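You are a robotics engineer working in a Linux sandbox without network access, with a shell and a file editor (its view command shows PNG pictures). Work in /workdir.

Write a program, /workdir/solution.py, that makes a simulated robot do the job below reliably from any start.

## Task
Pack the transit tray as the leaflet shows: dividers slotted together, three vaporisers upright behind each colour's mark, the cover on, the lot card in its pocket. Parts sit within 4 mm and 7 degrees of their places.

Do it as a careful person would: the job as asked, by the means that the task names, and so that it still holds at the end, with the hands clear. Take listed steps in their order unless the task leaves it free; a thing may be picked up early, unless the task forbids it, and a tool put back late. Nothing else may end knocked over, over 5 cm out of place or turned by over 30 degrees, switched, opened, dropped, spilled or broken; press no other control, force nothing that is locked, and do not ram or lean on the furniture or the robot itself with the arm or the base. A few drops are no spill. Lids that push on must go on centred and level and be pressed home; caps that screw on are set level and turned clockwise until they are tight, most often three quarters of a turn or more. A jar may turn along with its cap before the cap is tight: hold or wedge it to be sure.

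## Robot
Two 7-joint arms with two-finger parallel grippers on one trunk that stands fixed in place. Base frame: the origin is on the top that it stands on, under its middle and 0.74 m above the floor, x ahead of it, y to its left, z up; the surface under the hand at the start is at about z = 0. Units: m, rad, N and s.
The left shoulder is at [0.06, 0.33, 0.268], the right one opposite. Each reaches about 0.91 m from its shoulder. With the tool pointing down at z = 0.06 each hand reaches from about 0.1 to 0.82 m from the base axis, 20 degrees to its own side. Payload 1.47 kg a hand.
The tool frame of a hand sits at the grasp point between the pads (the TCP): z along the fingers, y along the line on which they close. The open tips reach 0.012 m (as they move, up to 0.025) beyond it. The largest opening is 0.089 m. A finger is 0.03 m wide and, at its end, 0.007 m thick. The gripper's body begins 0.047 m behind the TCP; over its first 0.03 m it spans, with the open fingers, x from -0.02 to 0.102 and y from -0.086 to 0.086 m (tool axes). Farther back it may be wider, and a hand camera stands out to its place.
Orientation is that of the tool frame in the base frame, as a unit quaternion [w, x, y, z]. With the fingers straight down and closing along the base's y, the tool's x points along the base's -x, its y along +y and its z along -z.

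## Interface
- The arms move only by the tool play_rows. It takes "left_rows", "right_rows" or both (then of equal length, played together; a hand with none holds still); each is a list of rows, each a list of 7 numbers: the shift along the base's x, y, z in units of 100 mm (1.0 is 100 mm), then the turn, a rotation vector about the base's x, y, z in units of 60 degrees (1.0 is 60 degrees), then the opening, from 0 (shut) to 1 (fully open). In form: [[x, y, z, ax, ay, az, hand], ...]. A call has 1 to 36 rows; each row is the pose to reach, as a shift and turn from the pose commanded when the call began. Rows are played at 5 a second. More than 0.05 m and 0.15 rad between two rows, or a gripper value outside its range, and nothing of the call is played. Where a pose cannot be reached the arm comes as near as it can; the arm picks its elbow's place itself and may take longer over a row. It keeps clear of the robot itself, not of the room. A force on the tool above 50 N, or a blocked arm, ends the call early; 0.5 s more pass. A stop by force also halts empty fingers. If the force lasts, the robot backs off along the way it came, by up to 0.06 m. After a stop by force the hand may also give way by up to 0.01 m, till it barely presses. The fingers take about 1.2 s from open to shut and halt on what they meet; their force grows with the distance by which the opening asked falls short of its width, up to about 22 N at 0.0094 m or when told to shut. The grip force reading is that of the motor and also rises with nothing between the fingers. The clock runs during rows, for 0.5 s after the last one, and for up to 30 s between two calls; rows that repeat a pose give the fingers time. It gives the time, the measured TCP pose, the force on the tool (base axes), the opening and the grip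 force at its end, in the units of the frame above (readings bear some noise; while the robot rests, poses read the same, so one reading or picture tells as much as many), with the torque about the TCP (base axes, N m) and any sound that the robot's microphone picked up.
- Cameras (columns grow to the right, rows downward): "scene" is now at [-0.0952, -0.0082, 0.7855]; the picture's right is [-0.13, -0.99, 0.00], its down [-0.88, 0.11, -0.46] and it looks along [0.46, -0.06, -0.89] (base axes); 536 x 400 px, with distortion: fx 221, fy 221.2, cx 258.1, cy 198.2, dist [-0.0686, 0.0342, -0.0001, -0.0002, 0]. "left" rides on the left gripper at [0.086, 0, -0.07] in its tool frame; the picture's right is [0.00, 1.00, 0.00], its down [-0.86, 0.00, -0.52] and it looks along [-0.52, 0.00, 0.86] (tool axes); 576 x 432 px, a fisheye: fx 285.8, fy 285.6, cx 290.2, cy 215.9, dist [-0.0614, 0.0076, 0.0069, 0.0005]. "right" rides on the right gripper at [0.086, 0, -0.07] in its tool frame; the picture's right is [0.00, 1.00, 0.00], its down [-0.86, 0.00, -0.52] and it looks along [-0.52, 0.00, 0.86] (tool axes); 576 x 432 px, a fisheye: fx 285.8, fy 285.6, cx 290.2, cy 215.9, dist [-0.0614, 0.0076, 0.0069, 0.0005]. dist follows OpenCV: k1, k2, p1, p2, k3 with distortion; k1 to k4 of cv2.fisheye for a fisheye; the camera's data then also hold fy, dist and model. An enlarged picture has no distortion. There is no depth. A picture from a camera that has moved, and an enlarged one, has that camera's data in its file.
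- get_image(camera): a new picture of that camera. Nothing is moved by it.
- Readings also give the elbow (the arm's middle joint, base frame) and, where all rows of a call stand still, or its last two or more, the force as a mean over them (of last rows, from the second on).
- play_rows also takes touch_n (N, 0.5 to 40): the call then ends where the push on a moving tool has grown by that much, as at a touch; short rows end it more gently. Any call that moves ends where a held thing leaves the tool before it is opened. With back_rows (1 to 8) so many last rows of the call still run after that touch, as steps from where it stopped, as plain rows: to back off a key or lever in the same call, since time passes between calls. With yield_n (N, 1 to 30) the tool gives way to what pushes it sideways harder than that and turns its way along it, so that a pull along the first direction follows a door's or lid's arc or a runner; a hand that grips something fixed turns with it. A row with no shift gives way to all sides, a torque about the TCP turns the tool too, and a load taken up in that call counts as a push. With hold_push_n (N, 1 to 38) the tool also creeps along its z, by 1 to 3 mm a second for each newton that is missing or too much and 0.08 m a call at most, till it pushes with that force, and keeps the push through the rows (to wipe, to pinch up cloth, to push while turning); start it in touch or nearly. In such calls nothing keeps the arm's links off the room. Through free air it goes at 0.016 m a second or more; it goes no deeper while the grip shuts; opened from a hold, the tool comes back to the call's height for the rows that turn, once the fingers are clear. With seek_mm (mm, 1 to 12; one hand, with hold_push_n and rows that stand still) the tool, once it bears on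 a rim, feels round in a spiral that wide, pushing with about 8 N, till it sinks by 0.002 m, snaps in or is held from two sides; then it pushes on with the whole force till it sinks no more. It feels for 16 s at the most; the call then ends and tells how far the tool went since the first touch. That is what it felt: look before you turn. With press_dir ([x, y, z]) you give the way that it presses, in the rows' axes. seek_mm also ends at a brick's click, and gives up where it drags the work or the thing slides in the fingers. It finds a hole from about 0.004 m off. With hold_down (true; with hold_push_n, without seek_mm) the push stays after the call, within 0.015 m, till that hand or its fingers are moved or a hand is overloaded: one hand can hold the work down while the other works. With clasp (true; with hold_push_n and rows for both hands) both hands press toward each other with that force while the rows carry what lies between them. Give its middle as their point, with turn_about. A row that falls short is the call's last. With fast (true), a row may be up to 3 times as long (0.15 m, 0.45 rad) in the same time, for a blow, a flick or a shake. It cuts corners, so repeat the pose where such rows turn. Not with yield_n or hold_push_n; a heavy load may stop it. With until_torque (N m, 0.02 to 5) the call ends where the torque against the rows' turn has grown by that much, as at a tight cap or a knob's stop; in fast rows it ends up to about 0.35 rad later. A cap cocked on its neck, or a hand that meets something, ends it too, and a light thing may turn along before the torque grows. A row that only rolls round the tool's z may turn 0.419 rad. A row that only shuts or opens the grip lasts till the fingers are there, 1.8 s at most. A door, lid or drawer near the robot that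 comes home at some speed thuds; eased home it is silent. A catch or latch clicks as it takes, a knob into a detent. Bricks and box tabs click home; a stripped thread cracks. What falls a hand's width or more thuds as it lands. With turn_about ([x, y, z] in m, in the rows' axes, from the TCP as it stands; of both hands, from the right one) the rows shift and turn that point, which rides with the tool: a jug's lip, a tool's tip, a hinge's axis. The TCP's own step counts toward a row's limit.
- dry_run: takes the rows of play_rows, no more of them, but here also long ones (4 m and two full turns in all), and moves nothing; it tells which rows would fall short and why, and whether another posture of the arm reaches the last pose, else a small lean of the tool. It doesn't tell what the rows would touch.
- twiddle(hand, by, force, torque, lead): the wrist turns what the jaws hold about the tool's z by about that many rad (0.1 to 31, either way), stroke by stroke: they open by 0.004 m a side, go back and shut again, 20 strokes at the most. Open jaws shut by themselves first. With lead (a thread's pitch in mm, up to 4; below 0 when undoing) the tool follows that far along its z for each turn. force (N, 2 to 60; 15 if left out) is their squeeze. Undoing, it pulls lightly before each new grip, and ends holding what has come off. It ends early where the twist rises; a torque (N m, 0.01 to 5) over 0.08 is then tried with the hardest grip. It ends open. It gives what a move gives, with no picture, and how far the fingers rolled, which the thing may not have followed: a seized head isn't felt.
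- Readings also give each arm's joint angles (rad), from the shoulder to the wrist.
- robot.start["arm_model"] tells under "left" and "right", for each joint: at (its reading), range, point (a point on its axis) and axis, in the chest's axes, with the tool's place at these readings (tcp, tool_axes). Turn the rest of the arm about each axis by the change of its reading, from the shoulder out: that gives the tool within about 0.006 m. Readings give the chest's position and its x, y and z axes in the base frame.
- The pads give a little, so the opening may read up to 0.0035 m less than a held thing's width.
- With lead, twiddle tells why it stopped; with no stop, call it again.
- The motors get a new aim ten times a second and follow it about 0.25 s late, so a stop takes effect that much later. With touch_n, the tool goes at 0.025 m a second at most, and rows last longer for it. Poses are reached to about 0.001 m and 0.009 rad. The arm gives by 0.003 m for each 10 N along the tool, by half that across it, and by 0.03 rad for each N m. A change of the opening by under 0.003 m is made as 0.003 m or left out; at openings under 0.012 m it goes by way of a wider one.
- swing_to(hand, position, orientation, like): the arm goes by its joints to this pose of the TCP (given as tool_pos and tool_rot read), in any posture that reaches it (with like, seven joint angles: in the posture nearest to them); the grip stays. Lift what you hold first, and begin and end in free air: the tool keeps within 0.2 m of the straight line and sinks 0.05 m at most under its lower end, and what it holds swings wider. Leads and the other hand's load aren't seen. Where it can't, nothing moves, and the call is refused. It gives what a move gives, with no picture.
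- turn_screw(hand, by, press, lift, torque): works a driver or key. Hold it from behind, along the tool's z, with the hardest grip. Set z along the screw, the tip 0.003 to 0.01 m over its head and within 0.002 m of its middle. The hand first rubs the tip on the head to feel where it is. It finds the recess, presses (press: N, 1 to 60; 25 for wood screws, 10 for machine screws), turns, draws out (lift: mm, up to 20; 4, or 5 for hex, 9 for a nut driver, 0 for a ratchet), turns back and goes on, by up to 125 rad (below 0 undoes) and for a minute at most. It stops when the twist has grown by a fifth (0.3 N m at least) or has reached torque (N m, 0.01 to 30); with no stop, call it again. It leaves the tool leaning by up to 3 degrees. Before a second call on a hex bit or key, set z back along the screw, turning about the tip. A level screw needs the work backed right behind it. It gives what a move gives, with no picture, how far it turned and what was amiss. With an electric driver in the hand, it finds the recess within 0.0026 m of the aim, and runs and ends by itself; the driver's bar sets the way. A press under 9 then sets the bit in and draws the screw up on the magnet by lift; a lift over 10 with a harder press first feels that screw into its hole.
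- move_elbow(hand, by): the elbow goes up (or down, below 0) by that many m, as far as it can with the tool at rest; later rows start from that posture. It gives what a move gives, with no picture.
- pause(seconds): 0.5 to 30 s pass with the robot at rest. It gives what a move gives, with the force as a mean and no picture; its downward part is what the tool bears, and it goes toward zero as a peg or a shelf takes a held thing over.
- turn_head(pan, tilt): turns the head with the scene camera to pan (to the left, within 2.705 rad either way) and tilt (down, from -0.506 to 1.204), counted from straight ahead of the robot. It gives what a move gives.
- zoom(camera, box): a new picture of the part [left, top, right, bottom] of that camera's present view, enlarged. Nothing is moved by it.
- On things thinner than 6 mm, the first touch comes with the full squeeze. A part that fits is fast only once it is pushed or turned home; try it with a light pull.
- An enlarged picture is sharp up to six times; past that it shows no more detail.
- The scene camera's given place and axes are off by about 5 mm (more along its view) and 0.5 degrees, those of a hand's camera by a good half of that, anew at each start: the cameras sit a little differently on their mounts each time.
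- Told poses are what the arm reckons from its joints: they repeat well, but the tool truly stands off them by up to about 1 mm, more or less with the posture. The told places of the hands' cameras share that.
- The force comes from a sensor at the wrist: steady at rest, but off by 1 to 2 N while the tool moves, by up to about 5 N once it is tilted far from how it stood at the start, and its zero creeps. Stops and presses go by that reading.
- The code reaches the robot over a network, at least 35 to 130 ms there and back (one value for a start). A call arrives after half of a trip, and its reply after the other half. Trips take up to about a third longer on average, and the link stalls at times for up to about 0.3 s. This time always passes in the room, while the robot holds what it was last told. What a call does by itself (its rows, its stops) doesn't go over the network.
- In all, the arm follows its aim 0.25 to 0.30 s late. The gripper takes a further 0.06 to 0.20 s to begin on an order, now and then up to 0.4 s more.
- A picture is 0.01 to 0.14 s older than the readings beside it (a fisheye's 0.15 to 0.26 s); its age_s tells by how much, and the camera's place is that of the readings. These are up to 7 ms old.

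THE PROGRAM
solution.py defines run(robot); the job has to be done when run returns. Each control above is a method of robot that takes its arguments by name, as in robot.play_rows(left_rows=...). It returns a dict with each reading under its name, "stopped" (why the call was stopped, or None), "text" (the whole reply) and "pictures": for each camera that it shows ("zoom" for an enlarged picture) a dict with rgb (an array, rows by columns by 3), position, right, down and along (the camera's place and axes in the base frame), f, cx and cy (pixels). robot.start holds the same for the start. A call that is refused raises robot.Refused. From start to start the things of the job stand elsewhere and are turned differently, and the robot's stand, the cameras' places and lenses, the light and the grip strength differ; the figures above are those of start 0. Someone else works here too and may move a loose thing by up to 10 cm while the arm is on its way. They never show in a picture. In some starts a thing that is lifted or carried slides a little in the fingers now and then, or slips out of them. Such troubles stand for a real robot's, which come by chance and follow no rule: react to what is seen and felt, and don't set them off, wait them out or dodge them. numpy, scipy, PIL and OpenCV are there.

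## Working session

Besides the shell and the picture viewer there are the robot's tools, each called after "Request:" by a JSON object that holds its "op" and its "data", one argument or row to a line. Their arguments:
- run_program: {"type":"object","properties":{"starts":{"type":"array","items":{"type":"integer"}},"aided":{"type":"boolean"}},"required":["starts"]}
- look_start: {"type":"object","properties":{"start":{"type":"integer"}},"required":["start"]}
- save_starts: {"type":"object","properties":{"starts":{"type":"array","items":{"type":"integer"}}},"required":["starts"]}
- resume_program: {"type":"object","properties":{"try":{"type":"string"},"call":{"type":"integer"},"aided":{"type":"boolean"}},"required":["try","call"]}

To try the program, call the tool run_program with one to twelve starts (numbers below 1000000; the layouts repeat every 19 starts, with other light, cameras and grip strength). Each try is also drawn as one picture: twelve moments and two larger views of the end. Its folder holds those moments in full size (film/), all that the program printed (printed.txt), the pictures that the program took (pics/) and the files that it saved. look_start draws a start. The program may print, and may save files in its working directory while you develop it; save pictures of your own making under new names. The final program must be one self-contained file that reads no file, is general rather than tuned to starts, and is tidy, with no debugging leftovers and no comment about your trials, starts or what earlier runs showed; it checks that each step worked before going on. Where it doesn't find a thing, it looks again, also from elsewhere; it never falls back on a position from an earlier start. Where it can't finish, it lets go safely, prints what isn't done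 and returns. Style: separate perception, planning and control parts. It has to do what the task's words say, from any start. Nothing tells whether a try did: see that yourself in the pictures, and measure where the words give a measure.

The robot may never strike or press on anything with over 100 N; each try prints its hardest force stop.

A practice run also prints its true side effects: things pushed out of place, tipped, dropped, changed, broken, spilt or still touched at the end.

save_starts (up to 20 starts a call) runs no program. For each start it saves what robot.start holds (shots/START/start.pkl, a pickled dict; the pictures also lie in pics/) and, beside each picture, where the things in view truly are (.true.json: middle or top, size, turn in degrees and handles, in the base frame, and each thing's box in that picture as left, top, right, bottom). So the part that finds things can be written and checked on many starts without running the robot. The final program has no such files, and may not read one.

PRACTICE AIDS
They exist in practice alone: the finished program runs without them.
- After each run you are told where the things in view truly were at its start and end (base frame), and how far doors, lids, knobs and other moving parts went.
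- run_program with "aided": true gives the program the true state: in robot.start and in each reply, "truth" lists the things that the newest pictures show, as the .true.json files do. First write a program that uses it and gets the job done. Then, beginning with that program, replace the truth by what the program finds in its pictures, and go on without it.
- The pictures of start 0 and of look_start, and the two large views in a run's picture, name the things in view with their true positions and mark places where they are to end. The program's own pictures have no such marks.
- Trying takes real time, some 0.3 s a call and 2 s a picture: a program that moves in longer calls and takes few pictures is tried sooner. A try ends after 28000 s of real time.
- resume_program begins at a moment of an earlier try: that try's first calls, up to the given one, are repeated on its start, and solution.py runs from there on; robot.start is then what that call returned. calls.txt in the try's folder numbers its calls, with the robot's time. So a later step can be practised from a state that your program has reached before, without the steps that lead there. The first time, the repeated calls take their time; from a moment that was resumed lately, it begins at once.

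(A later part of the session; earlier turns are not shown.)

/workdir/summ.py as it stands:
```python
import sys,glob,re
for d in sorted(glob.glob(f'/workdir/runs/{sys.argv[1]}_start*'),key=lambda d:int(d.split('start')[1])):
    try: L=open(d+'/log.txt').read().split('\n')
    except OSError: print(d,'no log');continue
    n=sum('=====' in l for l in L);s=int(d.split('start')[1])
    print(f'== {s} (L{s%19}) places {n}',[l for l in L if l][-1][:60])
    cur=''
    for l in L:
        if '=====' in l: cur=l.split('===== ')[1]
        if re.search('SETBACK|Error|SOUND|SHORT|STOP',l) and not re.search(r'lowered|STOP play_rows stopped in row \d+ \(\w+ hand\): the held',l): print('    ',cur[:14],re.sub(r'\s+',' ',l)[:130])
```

Request:
{"op": "run_program", "data": {
  "starts": [100,101,102,103,104,105,106,107,108,109,110,111]
}}

```text
start 100: the program ran to its end; ended at 983 s after 564 calls; force stops 0; side effects: none; picture: runs/033_start100/film.png
truly, at the start (base frame, m): transit tray middle [0.235, -0.058, 0.019], turned -76.0 degrees; long divider middle [0.372, -0.04, 0.027], turned -116.0 degrees; long divider middle [0.394, -0.05, 0.027], turned -116.0 degrees; short divider middle [0.415, -0.061, 0.027], turned -116.0 degrees; short divider middle [0.437, -0.071, 0.027], turned -116.0 degrees; short divider middle [0.459, -0.082, 0.027], turned -116.0 degrees; lot card middle [0.48, -0.093, 0.03], turned -116.0 degrees; pink vaporiser middle [0.321, 0.291, 0.055], turned -110.0 degrees; pink vaporiser middle [0.366, 0.154, 0.055], turned -75.0 degrees; pink vaporiser middle [0.105, 0.12, 0.055], turned -92.0 degrees; orange vaporiser middle [0.443, 0.181, 0.055], turned -94.0 degrees; orange vaporiser middle [0.218, 0.092, 0.055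], turned -82.0 degrees; orange vaporiser middle [0.152, 0.1, 0.055], turned -85.0 degrees; white vaporiser middle [0.308, 0.176, 0.055], turned -92.0 degrees; white vaporiser middle [0.366, 0.084, 0.055], turned -96.0 degrees; white vaporiser middle [0.473, 0.081, 0.055], turned -112.0 degrees
truly, at the end (base frame, m): transit tray middle [0.232, -0.06, 0.019], turned -76.0 degrees; long divider middle [0.245, -0.05, 0.027], turned -76.0 degrees; long divider middle [0.217, -0.056, 0.027], turned -76.0 degrees; short divider middle [0.231, -0.053, 0.027], turned -166.0 degrees; short divider middle [0.22, -0.012, 0.027], turned -166.0 degrees; short divider middle [0.241, -0.094, 0.027], turned -166.0 degrees; lot card middle [0.255, -0.152, 0.03], turned 14.0 degrees; pink vaporiser middle [0.244, 0.016, 0.059], turned -76.0 degrees; pink vaporiser middle [0.214, 0.009, 0.059], turned -75.0 degrees; pink vaporiser middle [0.189, 0.002, 0.059], turned -76.0 degrees; orange vaporiser middle [0.199, -0.04, 0.059], turned -76.0 degrees; orange vaporiser middle [0.254, -0.025, 0.059], turned -76.0 degrees; orange vaporiser middle [0.226, -0.033, 0.059], turned -76.0 degrees; white vaporiser middle [0.264, -0.066, 0.059], turned -76.0 degrees; white vaporiser middle [0.237, -0.074, 0.059], turned -76.0 degrees; white vaporiser middle [0.208, -0.08, 0.059], turned -76.0 degrees

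start 101: the program ran to its end; ended at 976 s after 556 calls; force stops 0; side effects: none; picture: runs/033_start101/film.png
truly, at the start (base frame, m): transit tray middle [0.26, -0.265, 0.019], turned -92.0 degrees; long divider middle [0.356, -0.257, 0.027], turned -98.0 degrees; long divider middle [0.38, -0.26, 0.027], turned -98.0 degrees; short divider middle [0.404, -0.263, 0.027], turned -98.0 degrees; short divider middle [0.428, -0.266, 0.027], turned -98.0 degrees; short divider middle [0.451, -0.269, 0.027], turned -98.0 degrees; lot card middle [0.475, -0.273, 0.03], turned -98.0 degrees; pink vaporiser middle [0.491, 0.031, 0.055], turned -105.0 degrees; pink vaporiser middle [0.351, -0.048, 0.055], turned -92.0 degrees; pink vaporiser middle [0.157, -0.102, 0.055], turned -68.0 degrees; orange vaporiser middle [0.419, -0.016, 0.055], turned -122.0 degrees; orange vaporiser middle [0.167, -0.158, 0.055], turned -88.0 degrees; orange vaporiser middle [0.222, -0.031, 0.055], turned -86.0 degrees; white vaporiser middle [0.216, -0.12, 0.055], turned -94.0 degrees; white vaporiser middle [0.436, -0.171, 0.055], turned -80.0 degrees; white vaporiser middle [0.425, -0.082, 0.055], turned -75.0 degrees
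truly, at the end (base frame, m): transit tray middle [0.259, -0.266, 0.019], turned -93.0 degrees; long divider middle [0.273, -0.259, 0.027], turned -93.0 degrees; long divider middle [0.245, -0.258, 0.027], turned -93.0 degrees; short divider middle [0.259, -0.259, 0.027], turned -3.0 degrees; short divider middle [0.261, -0.216, 0.027], turned -2.0 degrees; short divider middle [0.257, -0.301, 0.027], turned 177.0 degrees; lot card middle [0.254, -0.362, 0.03], turned -3.0 degrees; pink vaporiser middle [0.233, -0.193, 0.059], turned -93.0 degrees; pink vaporiser middle [0.291, -0.196, 0.059], turned -93.0 degrees; pink vaporiser middle [0.262, -0.195, 0.059], turned -93.0 degrees; orange vaporiser middle [0.289, -0.238, 0.059], turned -93.0 degrees; orange vaporiser middle [0.232, -0.236, 0.059], turned -93.0 degrees; orange vaporiser middle [0.26, -0.237, 0.059], turned -93.0 degrees; white vaporiser middle [0.229, -0.278, 0.059], turned -93.0 degrees; white vaporiser middle [0.258, -0.281, 0.059], turned -93.0 degrees; white vaporiser middle [0.287, -0.281, 0.059], turned -93.0 degrees

start 102: the program ran to its end; ended at 1013 s after 563 calls; force stops 0; side effects: none; picture: runs/033_start102/film.png
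truly, at the start (base frame, m): transit tray middle [0.265, -0.048, 0.019], turned -86.0 degrees; long divider middle [0.375, -0.042, 0.027], turned -84.0 degrees; long divider middle [0.399, -0.04, 0.027], turned -84.0 degrees; short divider middle [0.423, -0.037, 0.027], turned -84.0 degrees; short divider middle [0.447, -0.035, 0.027], turned -84.0 degrees; short divider middle [0.471, -0.032, 0.027], turned -84.0 degrees; lot card middle [0.495, -0.03, 0.03], turned -84.0 degrees; pink vaporiser middle [0.477, 0.19, 0.055], turned -62.0 degrees; pink vaporiser middle [0.368, 0.167, 0.055], turned -70.0 degrees; pink vaporiser middle [0.175, 0.149, 0.055], turned -107.0 degrees; orange vaporiser middle [0.481, 0.066, 0.055], turned -115.0 degrees; orange vaporiser middle [0.248, 0.106, 0.055], turned -117.0 degrees; orange vaporiser middle [0.121, 0.145, 0.055], turned -107.0 degrees; white vaporiser middle [0.246, 0.188, 0.055], turned -77.0 degrees; white vaporiser middle [0.357, 0.107, 0.055], turned -95.0 degrees; white vaporiser middle [0.412, 0.095, 0.055], turned -55.0 degrees
truly, at the end (base frame, m): transit tray middle [0.268, -0.049, 0.019], turned -87.0 degrees; long divider middle [0.282, -0.041, 0.027], turned -86.0 degrees; long divider middle [0.253, -0.043, 0.027], turned -87.0 degrees; short divider middle [0.268, -0.042, 0.027], turned 3.0 degrees; short divider middle [0.265, 0.0, 0.027], turned 3.0 degrees; short divider middle [0.27, -0.085, 0.027], turned 4.0 degrees; lot card middle [0.273, -0.146, 0.03], turned 3.0 degrees; pink vaporiser middle [0.292, 0.023, 0.059], turned -86.0 degrees; pink vaporiser middle [0.263, 0.022, 0.059], turned -87.0 degrees; pink vaporiser middle [0.236, 0.019, 0.059], turned -87.0 degrees; orange vaporiser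 middle [0.267, -0.022, 0.059], turned -87.0 degrees; orange vaporiser middle [0.295, -0.019, 0.059], turned -87.0 degrees; orange vaporiser middle [0.238, -0.023, 0.059], turned -86.0 degrees; white vaporiser middle [0.241, -0.066, 0.059], turned -87.0 degrees; white vaporiser middle [0.297, -0.063, 0.059], turned -87.0 degrees; white vaporiser middle [0.269, -0.064, 0.059], turned -86.0 degrees

start 103: the program ran to its end; ended at 974 s after 564 calls; force stops 0; side effects: none; picture: runs/033_start103/film.png
truly, at the start (base frame, m): transit tray middle [0.248, -0.065, 0.019], turned -74.0 degrees; long divider middle [0.372, -0.033, 0.027], turned -88.0 degrees; long divider middle [0.396, -0.032, 0.027], turned -88.0 degrees; short divider middle [0.42, -0.031, 0.027], turned -88.0 degrees; short divider middle [0.444, -0.031, 0.027], turned -88.0 degrees; short divider middle [0.468, -0.03, 0.027], turned -88.0 degrees; lot card middle [0.492, -0.029, 0.03], turned -88.0 degrees; pink vaporiser middle [0.426, 0.258, 0.055], turned -91.0 degrees; pink vaporiser middle [0.365, 0.177, 0.055], turned -77.0 degrees; pink vaporiser middle [0.178, 0.102, 0.055], turned -123.0 degrees; orange vaporiser middle [0.471, 0.175, 0.055], turned -82.0 degrees; orange vaporiser middle [0.257, 0.087, 0.055], turned -106.0 degrees; orange vaporiser middle [0.25, 0.154, 0.055], turned -86.0 degrees; white vaporiser middle [0.313, 0.179, 0.055], turned -94.0 degrees; white vaporiser middle [0.354, 0.094, 0.055], turned -105.0 degrees; white vaporiser middle [0.433, 0.088, 0.055], turned -79.0 degrees
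truly, at the end (base frame, m): transit tray middle [0.25, -0.066, 0.019], turned -75.0 degrees; long divider middle [0.262, -0.056, 0.027], turned -75.0 degrees; long divider middle [0.234, -0.063, 0.027], turned -75.0 degrees; short divider middle [0.248, -0.06, 0.027], turned 15.0 degrees; short divider middle [0.237, -0.018, 0.027], turned 15.0 degrees; short divider middle [0.259, -0.101, 0.027], turned -165.0 degrees; lot card middle [0.273, -0.159, 0.03], turned 15.0 degrees; pink vaporiser middle [0.204, -0.005, 0.059], turned -74.0 degrees; pink vaporiser middle [0.231, 0.002, 0.059], turned -75.0 degrees; pink vaporiser middle [0.258, 0.01, 0.059], turned -75.0 degrees; orange vaporiser middle [0.27, -0.032, 0.059], turned -75.0 degrees; orange vaporiser middle [0.215, -0.047, 0.059], turned -75.0 degrees; orange vaporiser middle [0.242, -0.039, 0.059], turned -75.0 degrees; white vaporiser middle [0.281, -0.073, 0.059], turned -75.0 degrees; white vaporiser middle [0.226, -0.087, 0.059], turned -75.0 degrees; white vaporiser middle [0.254, -0.081, 0.059], turned -75.0 degrees

start 104: the program ran to its end; ended at 1024 s after 562 calls; force stops 0; side effects: none; picture: runs/033_start104/film.png
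truly, at the start (base frame, m): transit tray middle [0.224, -0.08, 0.019], turned -99.0 degrees; long divider middle [0.332, -0.07, 0.027], turned -90.0 degrees; long divider middle [0.356, -0.07, 0.027], turned -90.0 degrees; short divider middle [0.38, -0.07, 0.027], turned -90.0 degrees; short divider middle [0.404, -0.07, 0.027], turned -90.0 degrees; short divider middle [0.428, -0.07, 0.027], turned -90.0 degrees; lot card middle [0.452, -0.07, 0.03], turned -90.0 degrees; pink vaporiser middle [0.443, 0.252, 0.055], turned -78.0 degrees; pink vaporiser middle [0.303, 0.17, 0.055], turned -96.0 degrees; pink vaporiser middle [0.109, 0.118, 0.055], turned -82.0 degrees; orange vaporiser middle [0.454, 0.157, 0.055], turned -102.0 degrees; orange vaporiser middle [0.115, -0.017, 0.055], turned -76.0 degrees; orange vaporiser middle [0.166, 0.141, 0.055], turned -120.0 degrees; white vaporiser middle [0.254, 0.176, 0.055], turned -85.0 degrees; white vaporiser middle [0.299, 0.079, 0.055], turned -79.0 degrees; white vaporiser middle [0.373, 0.13, 0.055], turned -110.0 degrees
truly, at the end (base frame, m): transit tray middle [0.228, -0.082, 0.019], turned -100.0 degrees; long divider middle [0.243, -0.077, 0.027], turned -100.0 degrees; long divider middle [0.215, -0.072, 0.027], turned -100.0 degrees; short divider middle [0.23, -0.075, 0.027], turned -10.0 degrees; short divider middle [0.237, -0.033, 0.027], turned -10.0 degrees; short divider middle [0.222, -0.117, 0.027], turned -10.0 degrees; lot card middle [0.211, -0.177, 0.03], turned -10.0 degrees; pink vaporiser middle [0.268, -0.018, 0.059], turned -100.0 degrees; pink vaporiser middle [0.24, -0.012, 0.059], turned -100.0 degrees; pink vaporiser middle [0.212, -0.007, 0.059], turned -100.0 degrees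; orange vaporiser middle [0.233, -0.055, 0.059], turned -100.0 degrees; orange vaporiser middle [0.205, -0.049, 0.059], turned -100.0 degrees; orange vaporiser middle [0.261, -0.06, 0.059], turned -100.0 degrees; white vaporiser middle [0.197, -0.09, 0.059], turned 80.0 degrees; white vaporiser middle [0.254, -0.1, 0.059], turned -100.0 degrees; white vaporiser middle [0.225, -0.096, 0.059], turned -100.0 degrees

start 105: the program ran to its end; ended at 1064 s after 602 calls; force stops 0; side effects: none; picture: runs/033_start105/film.png
truly, at the start (base frame, m): transit tray middle [0.275, -0.069, 0.019], turned -79.0 degrees; long divider middle [0.382, -0.07, 0.027], turned -90.0 degrees; long divider middle [0.406, -0.07, 0.027], turned -90.0 degrees; short divider middle [0.43, -0.07, 0.027], turned -90.0 degrees; short divider middle [0.454, -0.07, 0.027], turned -90.0 degrees; short divider middle [0.478, -0.07, 0.027], turned -90.0 degrees; lot card middle [0.502, -0.07, 0.03], turned -90.0 degrees; pink vaporiser middle [0.421, 0.257, 0.055], turned -87.0 degrees; pink vaporiser middle [0.355, 0.169, 0.055], turned -103.0 degrees; pink vaporiser middle [0.144, 0.1, 0.055], turned 170.0 degrees; orange vaporiser middle [0.434, 0.197, 0.055], turned -56.0 degrees; orange vaporiser middle [0.214, 0.081, 0.055], turned -93.0 degrees; orange vaporiser middle [0.213, 0.164, 0.055], turned -76.0 degrees; white vaporiser middle [0.267, 0.176, 0.055], turned -79.0 degrees; white vaporiser middle [0.444, 0.022, 0.055], turned -106.0 degrees; white vaporiser middle [0.407, 0.083, 0.055], turned -77.0 degrees
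truly, at the end (base frame, m): transit tray middle [0.279, -0.069, 0.019], turned -80.0 degrees; long divider middle [0.292, -0.059, 0.027], turned -80.0 degrees; long divider middle [0.264, -0.064, 0.027], turned -80.0 degrees; short divider middle [0.278, -0.062, 0.027], turned 10.0 degrees; short divider middle [0.271, -0.02, 0.027], turned 10.0 degrees; short divider middle [0.286, -0.104, 0.027], turned 10.0 degrees; lot card middle [0.296, -0.163, 0.03], turned 10.0 degrees; pink vaporiser middle [0.296, 0.005, 0.059], turned -81.0 degrees; pink vaporiser middle [0.267, 0.0, 0.059], turned -81.0 degrees; pink vaporiser middle [0.24, -0.004, 0.059], turned 100.0 degrees; orange vaporiser middle [0.303, -0.037, 0.059], turned -80.0 degrees; orange vaporiser middle [0.274, -0.041, 0.059], turned -80.0 degrees; orange vaporiser middle [0.247, -0.047, 0.059], turned -80.0 degrees; white vaporiser middle [0.31, -0.079, 0.059], turned -80.0 degrees; white vaporiser middle [0.253, -0.089, 0.059], turned -80.0 degrees; white vaporiser middle [0.282, -0.084, 0.059], turned -80.0 degrees
cover: the fingers missed it

start 106: the program ran to its end; ended at 1219 s after 703 calls; force stops 0; side effects: none; picture: runs/033_start106/film.png
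truly, at the start (base frame, m): transit tray middle [0.282, -0.105, 0.019], turned -97.0 degrees; long divider middle [0.382, -0.07, 0.027], turned -90.0 degrees; long divider middle [0.406, -0.07, 0.027], turned -90.0 degrees; short divider middle [0.43, -0.07, 0.027], turned -90.0 degrees; short divider middle [0.454, -0.07, 0.027], turned -90.0 degrees; short divider middle [0.478, -0.07, 0.027], turned -90.0 degrees; lot card middle [0.502, -0.07, 0.03], turned -90.0 degrees; pink vaporiser middle [0.463, 0.257, 0.055], turned -125.0 degrees; pink vaporiser middle [0.365, 0.176, 0.055], turned -98.0 degrees; pink vaporiser middle [0.193, 0.261, 0.055], turned -111.0 degrees; orange vaporiser middle [0.476, 0.166, 0.055], turned -72.0 degrees; orange vaporiser middle [0.172, 0.027, 0.055], turned -55.0 degrees; orange vaporiser middle [0.239, 0.158, 0.055], turned -90.0 degrees; white vaporiser middle [0.197, 0.126, 0.055], turned -82.0 degrees; white vaporiser middle [0.375, 0.079, 0.055], turned -71.0 degrees; white vaporiser middle [0.314, 0.178, 0.055], turned -68.0 degrees
truly, at the end (base frame, m): transit tray middle [0.281, -0.107, 0.019], turned -97.0 degrees; long divider middle [0.296, -0.103, 0.027], turned -97.0 degrees; long divider middle [0.268, -0.099, 0.027], turned -97.0 degrees; short divider middle [0.282, -0.101, 0.027], turned 173.0 degrees; short divider middle [0.288, -0.059, 0.027], turned -7.0 degrees; short divider middle [0.276, -0.143, 0.027], turned -7.0 degrees; lot card middle [0.268, -0.203, 0.03], turned -7.0 degrees; pink vaporiser middle [0.29, -0.039, 0.059], turned -97.0 degrees; pink vaporiser middle [0.318, -0.043, 0.059], turned -98.0 degrees; pink vaporiser middle [0.262, -0.035, 0.059], turned -97.0 degrees; orange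 vaporiser middle [0.312, -0.082, 0.059], turned -97.0 degrees; orange vaporiser middle [0.284, -0.081, 0.059], turned -97.0 degrees; orange vaporiser middle [0.256, -0.077, 0.059], turned -98.0 degrees; white vaporiser middle [0.25, -0.119, 0.059], turned -97.0 degrees; white vaporiser middle [0.278, -0.123, 0.059], turned -98.0 degrees; white vaporiser middle [0.307, -0.127, 0.059], turned -98.0 degrees
short divider: the left arm was held up: stopped in row 6 (left hand): the held thing left the tool; the commanded pose is now the measured one
orange vaporiser: the left arm was held up: stopped in row 5 (left hand): the held thing left the tool; the commanded pose is now the measured one
white vaporiser: the left arm was held up: stopped in row 4 (left hand): the held thing left the tool; the commanded pose is now the measured one

start 107: the program ran to its end; ended at 997 s after 565 calls; force stops 0; side effects: none; picture: runs/033_start107/film.png
truly, at the start (base frame, m): transit tray middle [0.284, -0.024, 0.019], turned -97.0 degrees; long divider middle [0.382, -0.02, 0.027], turned -90.0 degrees; long divider middle [0.406, -0.02, 0.027], turned -90.0 degrees; short divider middle [0.43, -0.02, 0.027], turned -90.0 degrees; short divider middle [0.454, -0.02, 0.027], turned -90.0 degrees; short divider middle [0.478, -0.02, 0.027], turned -90.0 degrees; lot card middle [0.502, -0.02, 0.03], turned -90.0 degrees; pink vaporiser middle [0.434, 0.32, 0.055], turned -115.0 degrees; pink vaporiser middle [0.348, 0.222, 0.055], turned -86.0 degrees; pink vaporiser middle [0.184, 0.166, 0.055], turned -72.0 degrees; orange vaporiser middle [0.465, 0.088, 0.055], turned -100.0 degrees; orange vaporiser middle [0.18, 0.096, 0.055], turned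 -111.0 degrees; orange vaporiser middle [0.233, 0.169, 0.055], turned -92.0 degrees; white vaporiser middle [0.221, 0.236, 0.055], turned -86.0 degrees; white vaporiser middle [0.36, 0.162, 0.055], turned -68.0 degrees; white vaporiser middle [0.46, 0.163, 0.055], turned -78.0 degrees
truly, at the end (base frame, m): transit tray middle [0.287, -0.026, 0.019], turned -97.0 degrees; long divider middle [0.302, -0.021, 0.027], turned -97.0 degrees; long divider middle [0.274, -0.018, 0.027], turned -97.0 degrees; short divider middle [0.287, -0.02, 0.027], turned -7.0 degrees; short divider middle [0.293, 0.022, 0.027], turned -7.0 degrees; short divider middle [0.282, -0.062, 0.027], turned -7.0 degrees; lot card middle [0.276, -0.122, 0.03], turned -7.0 degrees; pink vaporiser middle [0.324, 0.04, 0.059], turned -97.0 degrees; pink vaporiser middle [0.296, 0.044, 0.059], turned -97.0 degrees; pink vaporiser middle [0.267, 0.048, 0.059], turned -96.0 degrees; orange vaporiser middle [0.318, -0.002, 0.059], turned -96.0 degrees; orange vaporiser middle [0.29, 0.001, 0.059], turned -97.0 degrees; orange vaporiser middle [0.261, 0.005, 0.059], turned -97.0 degrees; white vaporiser middle [0.257, -0.037, 0.059], turned -96.0 degrees; white vaporiser middle [0.285, -0.041, 0.059], turned -97.0 degrees; white vaporiser middle [0.313, -0.044, 0.059], turned -97.0 degrees

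start 108: the program ran to its end; ended at 1060 s after 562 calls; force stops 0; side effects: none; picture: runs/033_start108/film.png
truly, at the start (base frame, m): transit tray middle [0.238, -0.25, 0.019], turned -87.0 degrees; long divider middle [0.372, -0.277, 0.027], turned -79.0 degrees; long divider middle [0.396, -0.272, 0.027], turned -79.0 degrees; short divider middle [0.419, -0.268, 0.027], turned -79.0 degrees; short divider middle [0.443, -0.263, 0.027], turned -79.0 degrees; short divider middle [0.466, -0.259, 0.027], turned -79.0 degrees; lot card middle [0.49, -0.254, 0.03], turned -79.0 degrees; pink vaporiser middle [0.512, 0.019, 0.055], turned -124.0 degrees; pink vaporiser middle [0.358, -0.025, 0.055], turned -80.0 degrees; pink vaporiser middle [0.253, 0.028, 0.055], turned -108.0 degrees; orange vaporiser middle [0.459, -0.027, 0.055], turned -104.0 degrees; orange vaporiser middle [0.227, -0.108, 0.055], turned -94.0 degrees; orange vaporiser middle [0.144, -0.049, 0.055], turned -107.0 degrees; white vaporiser middle [0.312, -0.019, 0.055], turned -91.0 degrees; white vaporiser middle [0.354, -0.143, 0.055], turned -59.0 degrees; white vaporiser middle [0.43, -0.141, 0.055], turned -80.0 degrees
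truly, at the end (base frame, m): transit tray middle [0.241, -0.251, 0.019], turned -87.0 degrees; long divider middle [0.254, -0.244, 0.027], turned -87.0 degrees; long divider middle [0.226, -0.245, 0.027], turned -87.0 degrees; short divider middle [0.24, -0.244, 0.027], turned 3.0 degrees; short divider middle [0.238, -0.202, 0.027], turned 3.0 degrees; short divider middle [0.243, -0.287, 0.027], turned 3.0 degrees; lot card middle [0.246, -0.346, 0.03], turned 3.0 degrees; pink vaporiser middle [0.265, -0.18, 0.059], turned -87.0 degrees; pink vaporiser middle [0.208, -0.182, 0.059], turned -87.0 degrees; pink vaporiser middle [0.236, -0.181, 0.059], turned -87.0 degrees; orange vaporiser middle [0.21, -0.224, 0.059], turned -88.0 degrees; orange vaporiser middle [0.239, -0.223, 0.059], turned -87.0 degrees; orange vaporiser middle [0.267, -0.221, 0.059], turned -87.0 degrees; white vaporiser middle [0.213, -0.268, 0.059], turned -87.0 degrees; white vaporiser middle [0.27, -0.265, 0.059], turned -87.0 degrees; white vaporiser middle [0.242, -0.266, 0.059], turned -87.0 degrees

start 109: the program ran to its end; ended at 1365 s after 755 calls; force stops 0; side effects: none; picture: runs/033_start109/film.png
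truly, at the start (base frame, m): transit tray middle [0.242, -0.287, 0.019], turned -66.0 degrees; long divider middle [0.372, -0.29, 0.027], turned -90.0 degrees; long divider middle [0.396, -0.29, 0.027], turned -90.0 degrees; short divider middle [0.42, -0.29, 0.027], turned -90.0 degrees; short divider middle [0.444, -0.29, 0.027], turned -90.0 degrees; short divider middle [0.468, -0.29, 0.027], turned -90.0 degrees; lot card middle [0.492, -0.29, 0.03], turned -90.0 degrees; pink vaporiser middle [0.506, 0.008, 0.055], turned -111.0 degrees; pink vaporiser middle [0.378, -0.042, 0.055], turned -78.0 degrees; pink vaporiser middle [0.192, -0.046, 0.055], turned -130.0 degrees; orange vaporiser middle [0.471, -0.109, 0.055], turned -67.0 degrees; orange vaporiser middle [0.197, -0.116, 0.055], turned -116.0 degrees; orange vaporiser middle [0.253, -0.086, 0.055], turned -119.0 degrees; white vaporiser middle [0.308, -0.046, 0.055], turned -74.0 degrees; white vaporiser middle [0.451, -0.191, 0.055], turned -111.0 degrees; white vaporiser middle [0.409, -0.1, 0.055], turned -84.0 degrees
truly, at the end (base frame, m): transit tray middle [0.243, -0.287, 0.019], turned -67.0 degrees; long divider middle [0.254, -0.275, 0.027], turned -67.0 degrees; long divider middle [0.227, -0.286, 0.027], turned -67.0 degrees; short divider middle [0.241, -0.281, 0.027], turned 23.0 degrees; short divider middle [0.224, -0.242, 0.027], turned 22.0 degrees; short divider middle [0.257, -0.32, 0.027], turned -157.0 degrees; lot card middle [0.281, -0.376, 0.03], turned 23.0 degrees; pink vaporiser middle [0.189, -0.232, 0.059], turned 113.0 degrees; pink vaporiser middle [0.216, -0.223, 0.059], turned -67.0 degrees; pink vaporiser middle [0.243, -0.211, 0.059], turned 113.0 degrees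; orange vaporiser middle [0.258, -0.25, 0.059], turned -67.0 degrees; orange vaporiser middle [0.206, -0.272, 0.059], turned -68.0 degrees; orange vaporiser middle [0.232, -0.261, 0.059], turned -67.0 degrees; white vaporiser middle [0.275, -0.289, 0.059], turned -67.0 degrees; white vaporiser middle [0.223, -0.312, 0.059], turned -67.0 degrees; white vaporiser middle [0.249, -0.3, 0.059], turned -67.0 degrees
lot card: the right arm was held up: stopped in row 5 (right hand): the held thing left the tool; the commanded pose is now the measured one
lot card: it is not where it was
lot card: it lay too close to other things to be gripped

start 110: the program ran to its end; ended at 1698 s after 984 calls; force stops 0; side effects: none; picture: runs/033_start110/film.png
truly, at the start (base frame, m): transit tray middle [0.244, -0.296, 0.019], turned -106.0 degrees; long divider middle [0.37, -0.246, 0.027], turned -75.0 degrees; long divider middle [0.393, -0.24, 0.027], turned -75.0 degrees; short divider middle [0.416, -0.234, 0.027], turned -75.0 degrees; short divider middle [0.439, -0.227, 0.027], turned -75.0 degrees; short divider middle [0.462, -0.221, 0.027], turned -75.0 degrees; lot card middle [0.485, -0.215, 0.03], turned -75.0 degrees; pink vaporiser middle [0.452, 0.043, 0.055], turned -131.0 degrees; pink vaporiser middle [0.376, -0.036, 0.055], turned -84.0 degrees; pink vaporiser middle [0.138, 0.024, 0.055], turned -127.0 degrees; orange vaporiser middle [0.479, -0.084, 0.055], turned -66.0 degrees; orange vaporiser middle [0.216, -0.117, 0.055], turned -77.0 degrees; orange vaporiser middle [0.226, -0.026, 0.055], turned -88.0 degrees; white vaporiser middle [0.281, -0.042, 0.055], turned -100.0 degrees; white vaporiser middle [0.362,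 -0.11, 0.055], turned -69.0 degrees; white vaporiser middle [0.414, -0.115, 0.055], turned -83.0 degrees
truly, at the end (base frame, m): transit tray middle [0.246, -0.297, 0.019], turned -106.0 degrees; long divider middle [0.262, -0.295, 0.027], turned -106.0 degrees; long divider middle [0.234, -0.287, 0.027], turned -106.0 degrees; short divider middle [0.26, -0.25, 0.027], turned -16.0 degrees; short divider middle [0.237, -0.332, 0.027], turned -16.0 degrees; lot card middle [0.221, -0.39, 0.03], turned 164.0 degrees; pink vaporiser middle [0.293, -0.237, 0.059], turned -106.0 degrees; pink vaporiser middle [0.266, -0.228, 0.059], turned -106.0 degrees; pink vaporiser middle [0.238, -0.222, 0.059], turned -106.0 degrees; orange vaporiser middle [0.282, -0.278, 0.059], turned -106.0 degrees; orange vaporiser middle [0.254, -0.271, 0.059], turned -106.0 degrees; orange vaporiser middle [0.227, -0.262, 0.059], turned -106.0 degrees; white vaporiser middle [0.215, -0.303, 0.059], turned -106.0 degrees; white vaporiser middle [0.242, -0.311, 0.059], turned -106.0 degrees; white vaporiser middle [0.27, -0.319, 0.059], turned -106.0 degrees; teal vaporiser middle [0.258, -0.359, 0.059], turned -106.0 degrees
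long divider: the right arm was held up: stopped in row 5 (right hand): the held thing left the tool; the commanded pose is now the measured one
orange vaporiser: the right arm was held up: stopped in row 7 (right hand): the held thing left the tool; the commanded pose is now the measured one
lot card: the right arm was held up: stopped in row 7 (right hand): the held thing left the tool; the commanded pose is now the measured one
lot card: the fingers missed it
lot card: the right arm was held up: stopped in row 7 (right hand): the held thing left the tool; the commanded pose is now the measured one
lot card: the tray is not where it was

start 111: the program ran to its end; ended at 989 s after 564 calls; force stops 0; side effects: none; picture: runs/033_start111/film.png
truly, at the start (base frame, m): transit tray middle [0.261, 0.047, 0.019], turned -88.0 degrees; long divider middle [0.359, -0.013, 0.027], turned -95.0 degrees; long divider middle [0.383, -0.015, 0.027], turned -95.0 degrees; short divider middle [0.407, -0.017, 0.027], turned -95.0 degrees; short divider middle [0.431, -0.02, 0.027], turned -95.0 degrees; short divider middle [0.455, -0.022, 0.027], turned -95.0 degrees; lot card middle [0.479, -0.024, 0.03], turned -95.0 degrees; pink vaporiser middle [0.349, 0.394, 0.055], turned -128.0 degrees; pink vaporiser middle [0.349, 0.254, 0.055], turned -86.0 degrees; pink vaporiser middle [0.237, 0.356, 0.055], turned -92.0 degrees; orange vaporiser middle [0.418, 0.321, 0.055], turned -90.0 degrees; orange vaporiser middle [0.167, 0.131, 0.055], turned -85.0 degrees; orange vaporiser middle [0.222, 0.276, 0.055], turned -121.0 degrees; white vaporiser middle [0.276, 0.273, 0.055], turned -75.0 degrees; white vaporiser middle [0.465, 0.091,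 0.055], turned -73.0 degrees; white vaporiser middle [0.437, 0.198, 0.055], turned -122.0 degrees
truly, at the end (base frame, m): transit tray middle [0.257, 0.046, 0.019], turned -88.0 degrees; long divider middle [0.271, 0.053, 0.027], turned -88.0 degrees; long divider middle [0.242, 0.052, 0.027], turned -88.0 degrees; short divider middle [0.257, 0.053, 0.027], turned -178.0 degrees; short divider middle [0.255, 0.095, 0.027], turned -178.0 degrees; short divider middle [0.259, 0.01, 0.027], turned -177.0 degrees; lot card middle [0.261, -0.05, 0.03], turned 2.0 degrees; pink vaporiser middle [0.282, 0.116, 0.059], turned -88.0 degrees; pink vaporiser middle [0.254, 0.115, 0.059], turned -87.0 degrees; pink vaporiser middle [0.226, 0.116, 0.059], turned -88.0 degrees; orange vaporiser middle [0.255, 0.073, 0.059], turned -88.0 degrees; orange vaporiser middle [0.283, 0.075, 0.059], turned -88.0 degrees; orange vaporiser middle [0.226, 0.072, 0.059], turned 92.0 degrees; white vaporiser middle [0.229, 0.03, 0.059], turned -88.0 degrees; white vaporiser middle [0.258, 0.031, 0.059], turned -88.0 degrees; white vaporiser middle [0.285, 0.032, 0.059], turned -88.0 degrees
```

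```bash
cd /workdir && python3 summ.py 033; grep -n -A200 "===== lot card" runs/033_start110/log.txt | cut -c1-220
```

```text
== 100 (L5) places 19 [ 564  983.0] end; real 1475 s
== 101 (L6) places 19 [ 556  975.9] end; real 1430 s
== 102 (L7) places 19 [ 563 1012.9] end; real 1473 s
== 103 (L8) places 19 [ 563  973.6] end; real 1443 s
== 104 (L9) places 19 [ 562 1024.2] end; real 1534 s
== 105 (L10) places 20 [ 602 1064.1] end; real 1499 s
     cover [ 510 910.4] SETBACK the fingers missed it
== 106 (L11) places 22 [ 703 1218.9] end; real 1751 s
     short divider [ 191 313.1] SETBACK the left arm was held up: stopped in row 6 (left hand): the held thing left the tool; the commanded pose is n
     orange vaporis [ 387 657.5] SETBACK the left arm was held up: stopped in row 5 (left hand): the held thing left the tool; the commanded pose is n
     white vaporise [ 517 882.4] SETBACK the left arm was held up: stopped in row 4 (left hand): the held thing left the tool; the commanded pose is n
== 107 (L12) places 19 [ 564  997.3] end; real 1442 s
== 108 (L13) places 19 [ 562 1060.2] end; real 1575 s
== 109 (L14) places 22 [ 754 1365.0] end; real 1937 s
     lot card [ 532 983.2] SOUND ['heard: thud']
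     lot card [ 532 983.2] SETBACK the right arm was held up: stopped in row 5 (right hand): the held thing left the tool; the commanded pose is
     lot card [ 568 1034.1] SETBACK it is not where it was
     lot card [ 632 1156.8] SETBACK it lay too close to other things to be gripped
== 110 (L15) places 25 [ 982 1698.0] end; real 2437 s
     long divider [ 115 193.0] SETBACK the right arm was held up: stopped in row 5 (right hand): the held thing left the tool; the commanded pose is
     orange vaporis [ 404 710.6] SOUND ['heard: thud']
     orange vaporis [ 404 710.6] SETBACK the right arm was held up: stopped in row 7 (right hand): the held thing left the tool; the commanded pose is
     lot card [ 619 1103.3] SOUND ['heard: thud']
     lot card [ 619 1103.3] SETBACK the right arm was held up: stopped in row 7 (right hand): the held thing left the tool; the commanded pose i
     lot card [ 684 1211.7] SETBACK the fingers missed it
     lot card [ 686 1215.1] SHORT left hand out of reach, approached as far as the arm can: row 7 (row 7: the arm is stretched; short by 0.008 m
     lot card [ 687 1215.9] SHORT left hand out of reach, approached as far as the arm can: row 1 (row 1: the arm is stretched; short by 0.005 m
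     lot card [ 750 1314.3] SOUND ['heard: thud']
     lot card [ 750 1314.3] SETBACK the right arm was held up: stopped in row 7 (right hand): the held thing left the tool; the commanded pose i
     lot card [ 853 1495.5] SETBACK the tray is not where it was
== 111 (L16) places 19 [ 563  989.4] end; real 1494 s
178:[ 606 1081.6] ===== lot card
179-[ 611 1089.1] route right 2.8 cost 1.1 w 2.4 grasp [ 483.4 -214.9  105.2] tilt 0 
180-[ 614 1091.6] examine  lot card [ 483.2 -214.7  -74.8] moved [-0.2  0.2  0. ] q 0.95
181-[ 617 1099.3] gripped 2.3 24.8 [ 0.3  0.4 -0.4]
182-[ 619 1103.3] STOP play_rows stopped in row 7 (right hand): the held thing left the tool; the commanded pose is now the measured one
183-[ 619 1103.3] SOUND ['heard: thud']
184-[ 619 1103.3] SETBACK the right arm was held up: stopped in row 7 (right hand): the held thing left the tool; the commanded pose is now the measured one
185-[ 647 1137.2] survey 8 tray [ 247.7 -291.3 -105.8] 
186-[ 672 1179.2] seek  lot card 4 mid [ 400.6 -242.2   18.9] z [-0.92, 0.39, -0.0] from guess 1 mm 179 deg q 0.97
187:[ 672 1179.2] ===== lot card
188-[ 672 1179.2] stray lot card 16 6.3
189-[ 678 1193.8] lift left 0.0 cost 6.3 w 60.0 gape 60.0 at [ 383.1 -234.8  -22.8] z 39 tilt 0 tips [ 0.   4.9 45. ] dir [0. 1. 0.]
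190-[ 682 1208.6] STOP play_rows stopped in row 1 (left hand): the held thing left the tool; the commanded pose is now the measured one
191-[ 684 1211.7] SETBACK the fingers missed it
192-[ 686 1215.1] SHORT left hand out of reach, approached as far as the arm can: row 7 (row 7: the arm is stretched; short by 0.008 m and 0.0 rad)
193-[ 687 1215.9] SHORT left hand out of reach, approached as far as the arm can: row 1 (row 1: the arm is stretched; short by 0.005 m and 0.0 rad)
194-[ 714 1245.0] survey 8 tray [ 247.7 -291.3 -105.8] 
195-[ 738 1282.1] seek  lot card 4 mid [ 402.6 -246.2   18.8] z [-0.93, 0.37, 0.0] from guess 2 mm 2 deg q 0.89
196:[ 738 1282.1] ===== lot card
197-[ 738 1282.1] stray lot card 28 7.1
198-[ 744 1297.2] lift right 0.0 cost 8.8 w 52.0 gape 52.0 at [ 399.9 -253.2 -111.5] z 40 tilt 0 tips [-7.7  3.5 26. ] dir [0. 1. 0.]
199-[ 748 1310.4] gripped 52.1 27.1 [-0.2  0.5  2.7]
200-[ 750 1314.3] STOP play_rows stopped in row 7 (right hand): the held thing left the tool; the commanded pose is now the measured one
201-[ 750 1314.3] SOUND ['heard: thud']
202-[ 750 1314.3] SETBACK the right arm was held up: stopped in row 7 (right hand): the held thing left the tool; the commanded pose is now the measured one
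203-[ 778 1347.7] survey 8 tray [ 247.7 -291.3 -105.8] 
204-[ 803 1390.1] seek  lot card 4 mid [ 417.1 -269.2   15.7] z [-0.95, -0.3, -0.02] from guess 2 mm 179 deg q 0.92
205:[ 803 1390.1] ===== lot card
206-[ 803 1390.1] stray lot card 38 9.1
207-[ 809 1418.6] lift left 0.0 cost 9.1 w 2.4 gape 11.1 at [ 427.5 -236.6   -2.9] z 39 tilt 39 tips [14.2  0.  14.8] dir [-0.9  0.   0.4]
208-[ 813 1432.6] gripped 7.3 28.0 [ 0.2 -2.2  5.5]
209-[ 816 1439.1] exchange cost 1.0 w 2.4 tips [ 0.  0. 45.] dir [ 0.  0. -1.] giver [310.   37.  327.5] [ 0.  -0.8 -0.6] taker [ 0.   0.8 -0.6]
210-[ 832 1457.5] seek  lot card 3 mid [310.8  -1.5 309.4] z [0.0, -0.81, 0.59] from guess 2 mm 2 deg q 0.99
211-[ 836 1467.5] gripped 2.3 [ 0.8  0.3 -0.6] [-0.8  0.  -0.7]
212-[ 839 1473.9] REFUSED swing_to it found no way there; nothing moved
213-[ 847 1484.9] sight hold [-0.3  0.4  0.   0.  -0.   0.4] q 0.99 tray [-1.3  0.9 -0.2] q 0.63
214-[ 849 1492.5]   lowered STOP at [-0.1  0.3  4.8  0.1 -0.   0. ] F [ 0.2  0.5 -0.2] T [-1.   8.2  4.1] w 2.3
215-[ 853 1495.5] sight hold [0.2 0.  0.  0.  0.  0.1] q 0.76 tray [-0.1  0.3 -0.4] q 0.38
216-[ 853 1495.5] SETBACK the tray is not where it was
217-[ 889 1546.8] survey 8 tray [ 248.8 -290.3 -106. ] 
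218-[ 914 1586.9] seek  lot card 4 mid [ 236.4 -373.2   31. ] z [0.97, -0.21, -0.08] from guess 23 mm 95 deg q 0.00
219-[ 939 1618.5] seek  lot card 4 mid [ 421.  -281.    37.7] z [0.12, -0.5, 0.86] from guess 1 mm 1 deg q 0.98
220:[ 939 1618.5] ===== lot card
221-[ 939 1618.5] stray lot card 80 1.1
222-[ 944 1628.4] lift right 0.0 cost 1.1 w 2.4 gape 2.4 at [ 426.3 -303.   -73.6] z 75 tilt 31 tips [ 0.  0. 45.] dir [ 0.  0. -1.]
223-[ 948 1641.0] gripped 2.3 24.7 [ 0.5  0.2 -0.2]
224-[ 951 1646.3] REFUSED swing_to it found no way there; nothing moved
225-[ 959 1657.2] sight hold [-0.2  0.4 -0.   0.  -0.   0.3] q 0.81 tray [-0.  0.  0.] q 0.61
226-[ 961 1665.1]   lowered  at [ 0.9 -0.   0.6  0.1 -0.3  0.1] F [0.6 0.3 0.1] T [5.1 9.6 6.9] w 2.3
227-[ 971 1677.0] card
228-[ 973 1684.2] tipped False [ 0.4 -0.3 -0.6]
229-[ 977 1691.5] pressed True 0.3 [ 0.7 -0.2  0.4]
230-[ 981 1695.6] confirm [0.5 0.3 0.1] q 0.98
231-[ 982 1698.0] end; real 2437 s
```

```bash
cd /workdir && grep -n -A200 "===== lot card" runs/033_start109/log.txt | cut -c1-220; grep -B8 -A14 "SETBACK" runs/033_start105/log.txt | cut -c1-200
```

```text
161:[ 519  961.7] ===== lot card
162-[ 524  969.9] route right 0.0 cost 0.4 w 2.4 grasp [ 495.  -285.4  -88. ] tilt 0 
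163-[ 527  972.4] examine  lot card [ 490.9 -289.6  -89.9] moved [-4.1 -4.2 -1.9] q 0.91
164-[ 530  980.0] gripped 2.4 24.8 [-0.3 -2.2  0.6]
165-[ 532  983.2] STOP play_rows stopped in row 5 (right hand): the held thing left the tool; the commanded pose is now the measured one
166-[ 532  983.2] SOUND ['heard: thud']
167-[ 532  983.2] SETBACK the right arm was held up: stopped in row 5 (right hand): the held thing left the tool; the commanded pose is now the measured one
168-[ 560 1016.5] survey 8 tray [ 240.5 -280.5  -67.4] l(491,-290)
169:[ 560 1016.5] ===== lot card
170-[ 565 1031.0] route right 0.0 cost 0.8 w 2.4 grasp [ 490.9 -289.6  -89.9] tilt 0 
171-[ 568 1034.1] examine  lot card [ 486.3 -300.5  -90.1] moved [ -4.5 -10.9  -0.1] q 0.27
172-[ 568 1034.1] SETBACK it is not where it was
173-[ 596 1070.7] survey 8 tray [ 240.5 -280.5  -67.4] 
174-[ 621 1113.4] seek  lot card 4 mid [ 509.9 -291.6   19. ] z [1.0, -0.01, -0.02] from guess 7 mm 139 deg q 0.87
175:[ 621 1113.4] ===== lot card
176-[ 621 1113.4] stray lot card 0 inf
177-[ 626 1134.0] push right 11.8 [ 509.5 -321.3   43.9] [-0.  -0.4 -0.9] [ 0.6 44.   0. ]
178-[ 630 1154.7] pushed [ 509.9 -276.9   44. ] False [-1.7 -3.  -0.4]
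179-[ 632 1156.8] SETBACK it lay too close to other things to be gripped
180-[ 661 1191.3] survey 8 tray [ 240.5 -280.5  -67.4] 
181-[ 686 1232.1] seek  lot card 4 mid [ 506.6 -280.7   15.3] z [0.99, -0.15, -0.06] from guess 5 mm 40 deg q 0.92
182:[ 686 1232.1] ===== lot card
183-[ 686 1232.1] stray lot card 8 11.7
184-[ 692 1250.0] lift left 0.0 cost 11.7 w 2.4 gape 14.7 at [ 493.1 -249.  -167.7] z 37 tilt 36 tips [-14.2   0.   14.8] dir [0.9 0.  0.4]
185-[ 696 1263.9] gripped 12.1 28.2 [-2.2  4.5  5.1]
186-[ 699 1269.8] exchange cost 0.0 w 2.4 tips [ 0. -0. 45.] dir [ 0. -0. -1.] giver [310.   37.  327.5] [ 0.  -0.8 -0.6] taker [ 0.   0.8 -0.6]
187-[ 699 1269.8] REFUSED swing_to it found no way there; nothing moved
188-[ 717 1299.8] seek  lot card 3 mid [309.7  -0.9 308.4] z [-0.0, -0.82, 0.57] from guess 0 mm 1 deg q 1.00
189-[ 721 1309.4] gripped 2.4 [ 3.2 -1.3  1.8] [-0.1  0.9  0.3]
190-[ 731 1323.9] sight hold [ 0.1 -0.3  0.   0.   0.   0.2] q 0.97 tray [-0.  -0.3  0.1] q 0.70
191-[ 733 1331.9]   lowered  at [-0.2 -0.3  0.6 -0.1  0.1  0.2] F [-0.  -1.7  2.1] T [25.  -5.4 -0.7] w 2.4
192-[ 743 1344.6] card
193-[ 745 1351.9] tipped False [-0.3 -2.8  0.3]
194-[ 749 1359.2] pressed True 0.1 [-0.4 -3.1  1.2]
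195-[ 753 1362.6] confirm [ 0.6 -0.1  0. ] q 0.99
196-[ 754 1365.0] end; real 1937 s
[ 484  860.7] examine teal vaporiser [192.8 250.3  62.5] moved [ 2.8 -3.4  2.3] q 0.95
[ 487  867.0] gripped 10.8 28.0 [0.8 0.  0.2]
[ 491  874.1] sight hold [ 0.7 -0.3  0.1 -0.   0.   0. ] q 0.90 tray [-0.1 -0.   0.2] q 0.71
[ 493  885.1]   lowered STOP at [-0.4 -0.9  0.1 -0.2  0.1 -0.1] F [-0.1 -1.1  0.4] T [3.1 0.5 1. ] w 10.8
[ 497  888.9] confirm [ 0.4  0.4 -0.1] q 0.97
[ 497  888.9] ===== cover
[ 503  899.3] route right 0.0 cost 0.7 w 16.0 grasp [ 337.5 -302.5  -36. ] tilt 0 
[ 506  902.4] examine  cover [ 337.7 -302.3  143.8] moved [ 0.2  0.2 -0.2] q 0.86
[ 510  910.4] SETBACK the fingers missed it
[ 539  945.3] survey 8 tray [277.9 -61.6 -80.2] l(502,-70) c(275,-300)
[ 539  945.3] ===== cover
[ 544  958.9] route right 0.0 cost 1.4 w 16.0 grasp [ 275. -300.  -36.] tilt 0 
[ 547  962.0] examine  cover [ 274.3 -300.5  144.9] moved [-0.7 -0.5  0.9] q 0.83
[ 550  968.5] gripped 16.1 28.0 [0.7 1.6 0.2]
[ 554  974.3] sight hold [ 0.1  0.3 -0.  -0.  -0.  -0.1] q 0.79 tray [ 1.4  0.5 -0.3] q 0.79
[ 556  982.9]   lowered  at [ 0.  -0.2  0.9 -0.   0.1  0.1] F [-2.2  0.8  4.2] T [ 14.3  -5.5 -25. ] w 16.1
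[ 561  994.3] pressed True 2.2 [ 0.8 -0.3  1.2]
[ 564  996.8] confirm [0.1 0.3 0.2] q 0.63
[ 564  996.8] ===== lot card
[ 569 1002.4] route right 0.0 cost 0.3 w 2.4 grasp [501.9 -70.3 -90. ] tilt 0 
[ 572 1005.1] examine  lot card [501.6 -70.5 -90.1] moved [-0.3 -0.2 -0.2] q 0.93
[ 575 1013.4] gripped 2.4 24.9 [ 0.5  0.3 -0.1]
[ 579 1021.8] sight hold [ 0.  -0.4 -0.   0.   0.   0. ] q 0.97 tray [ 0.   0.3 -0.2] q 0.71
```

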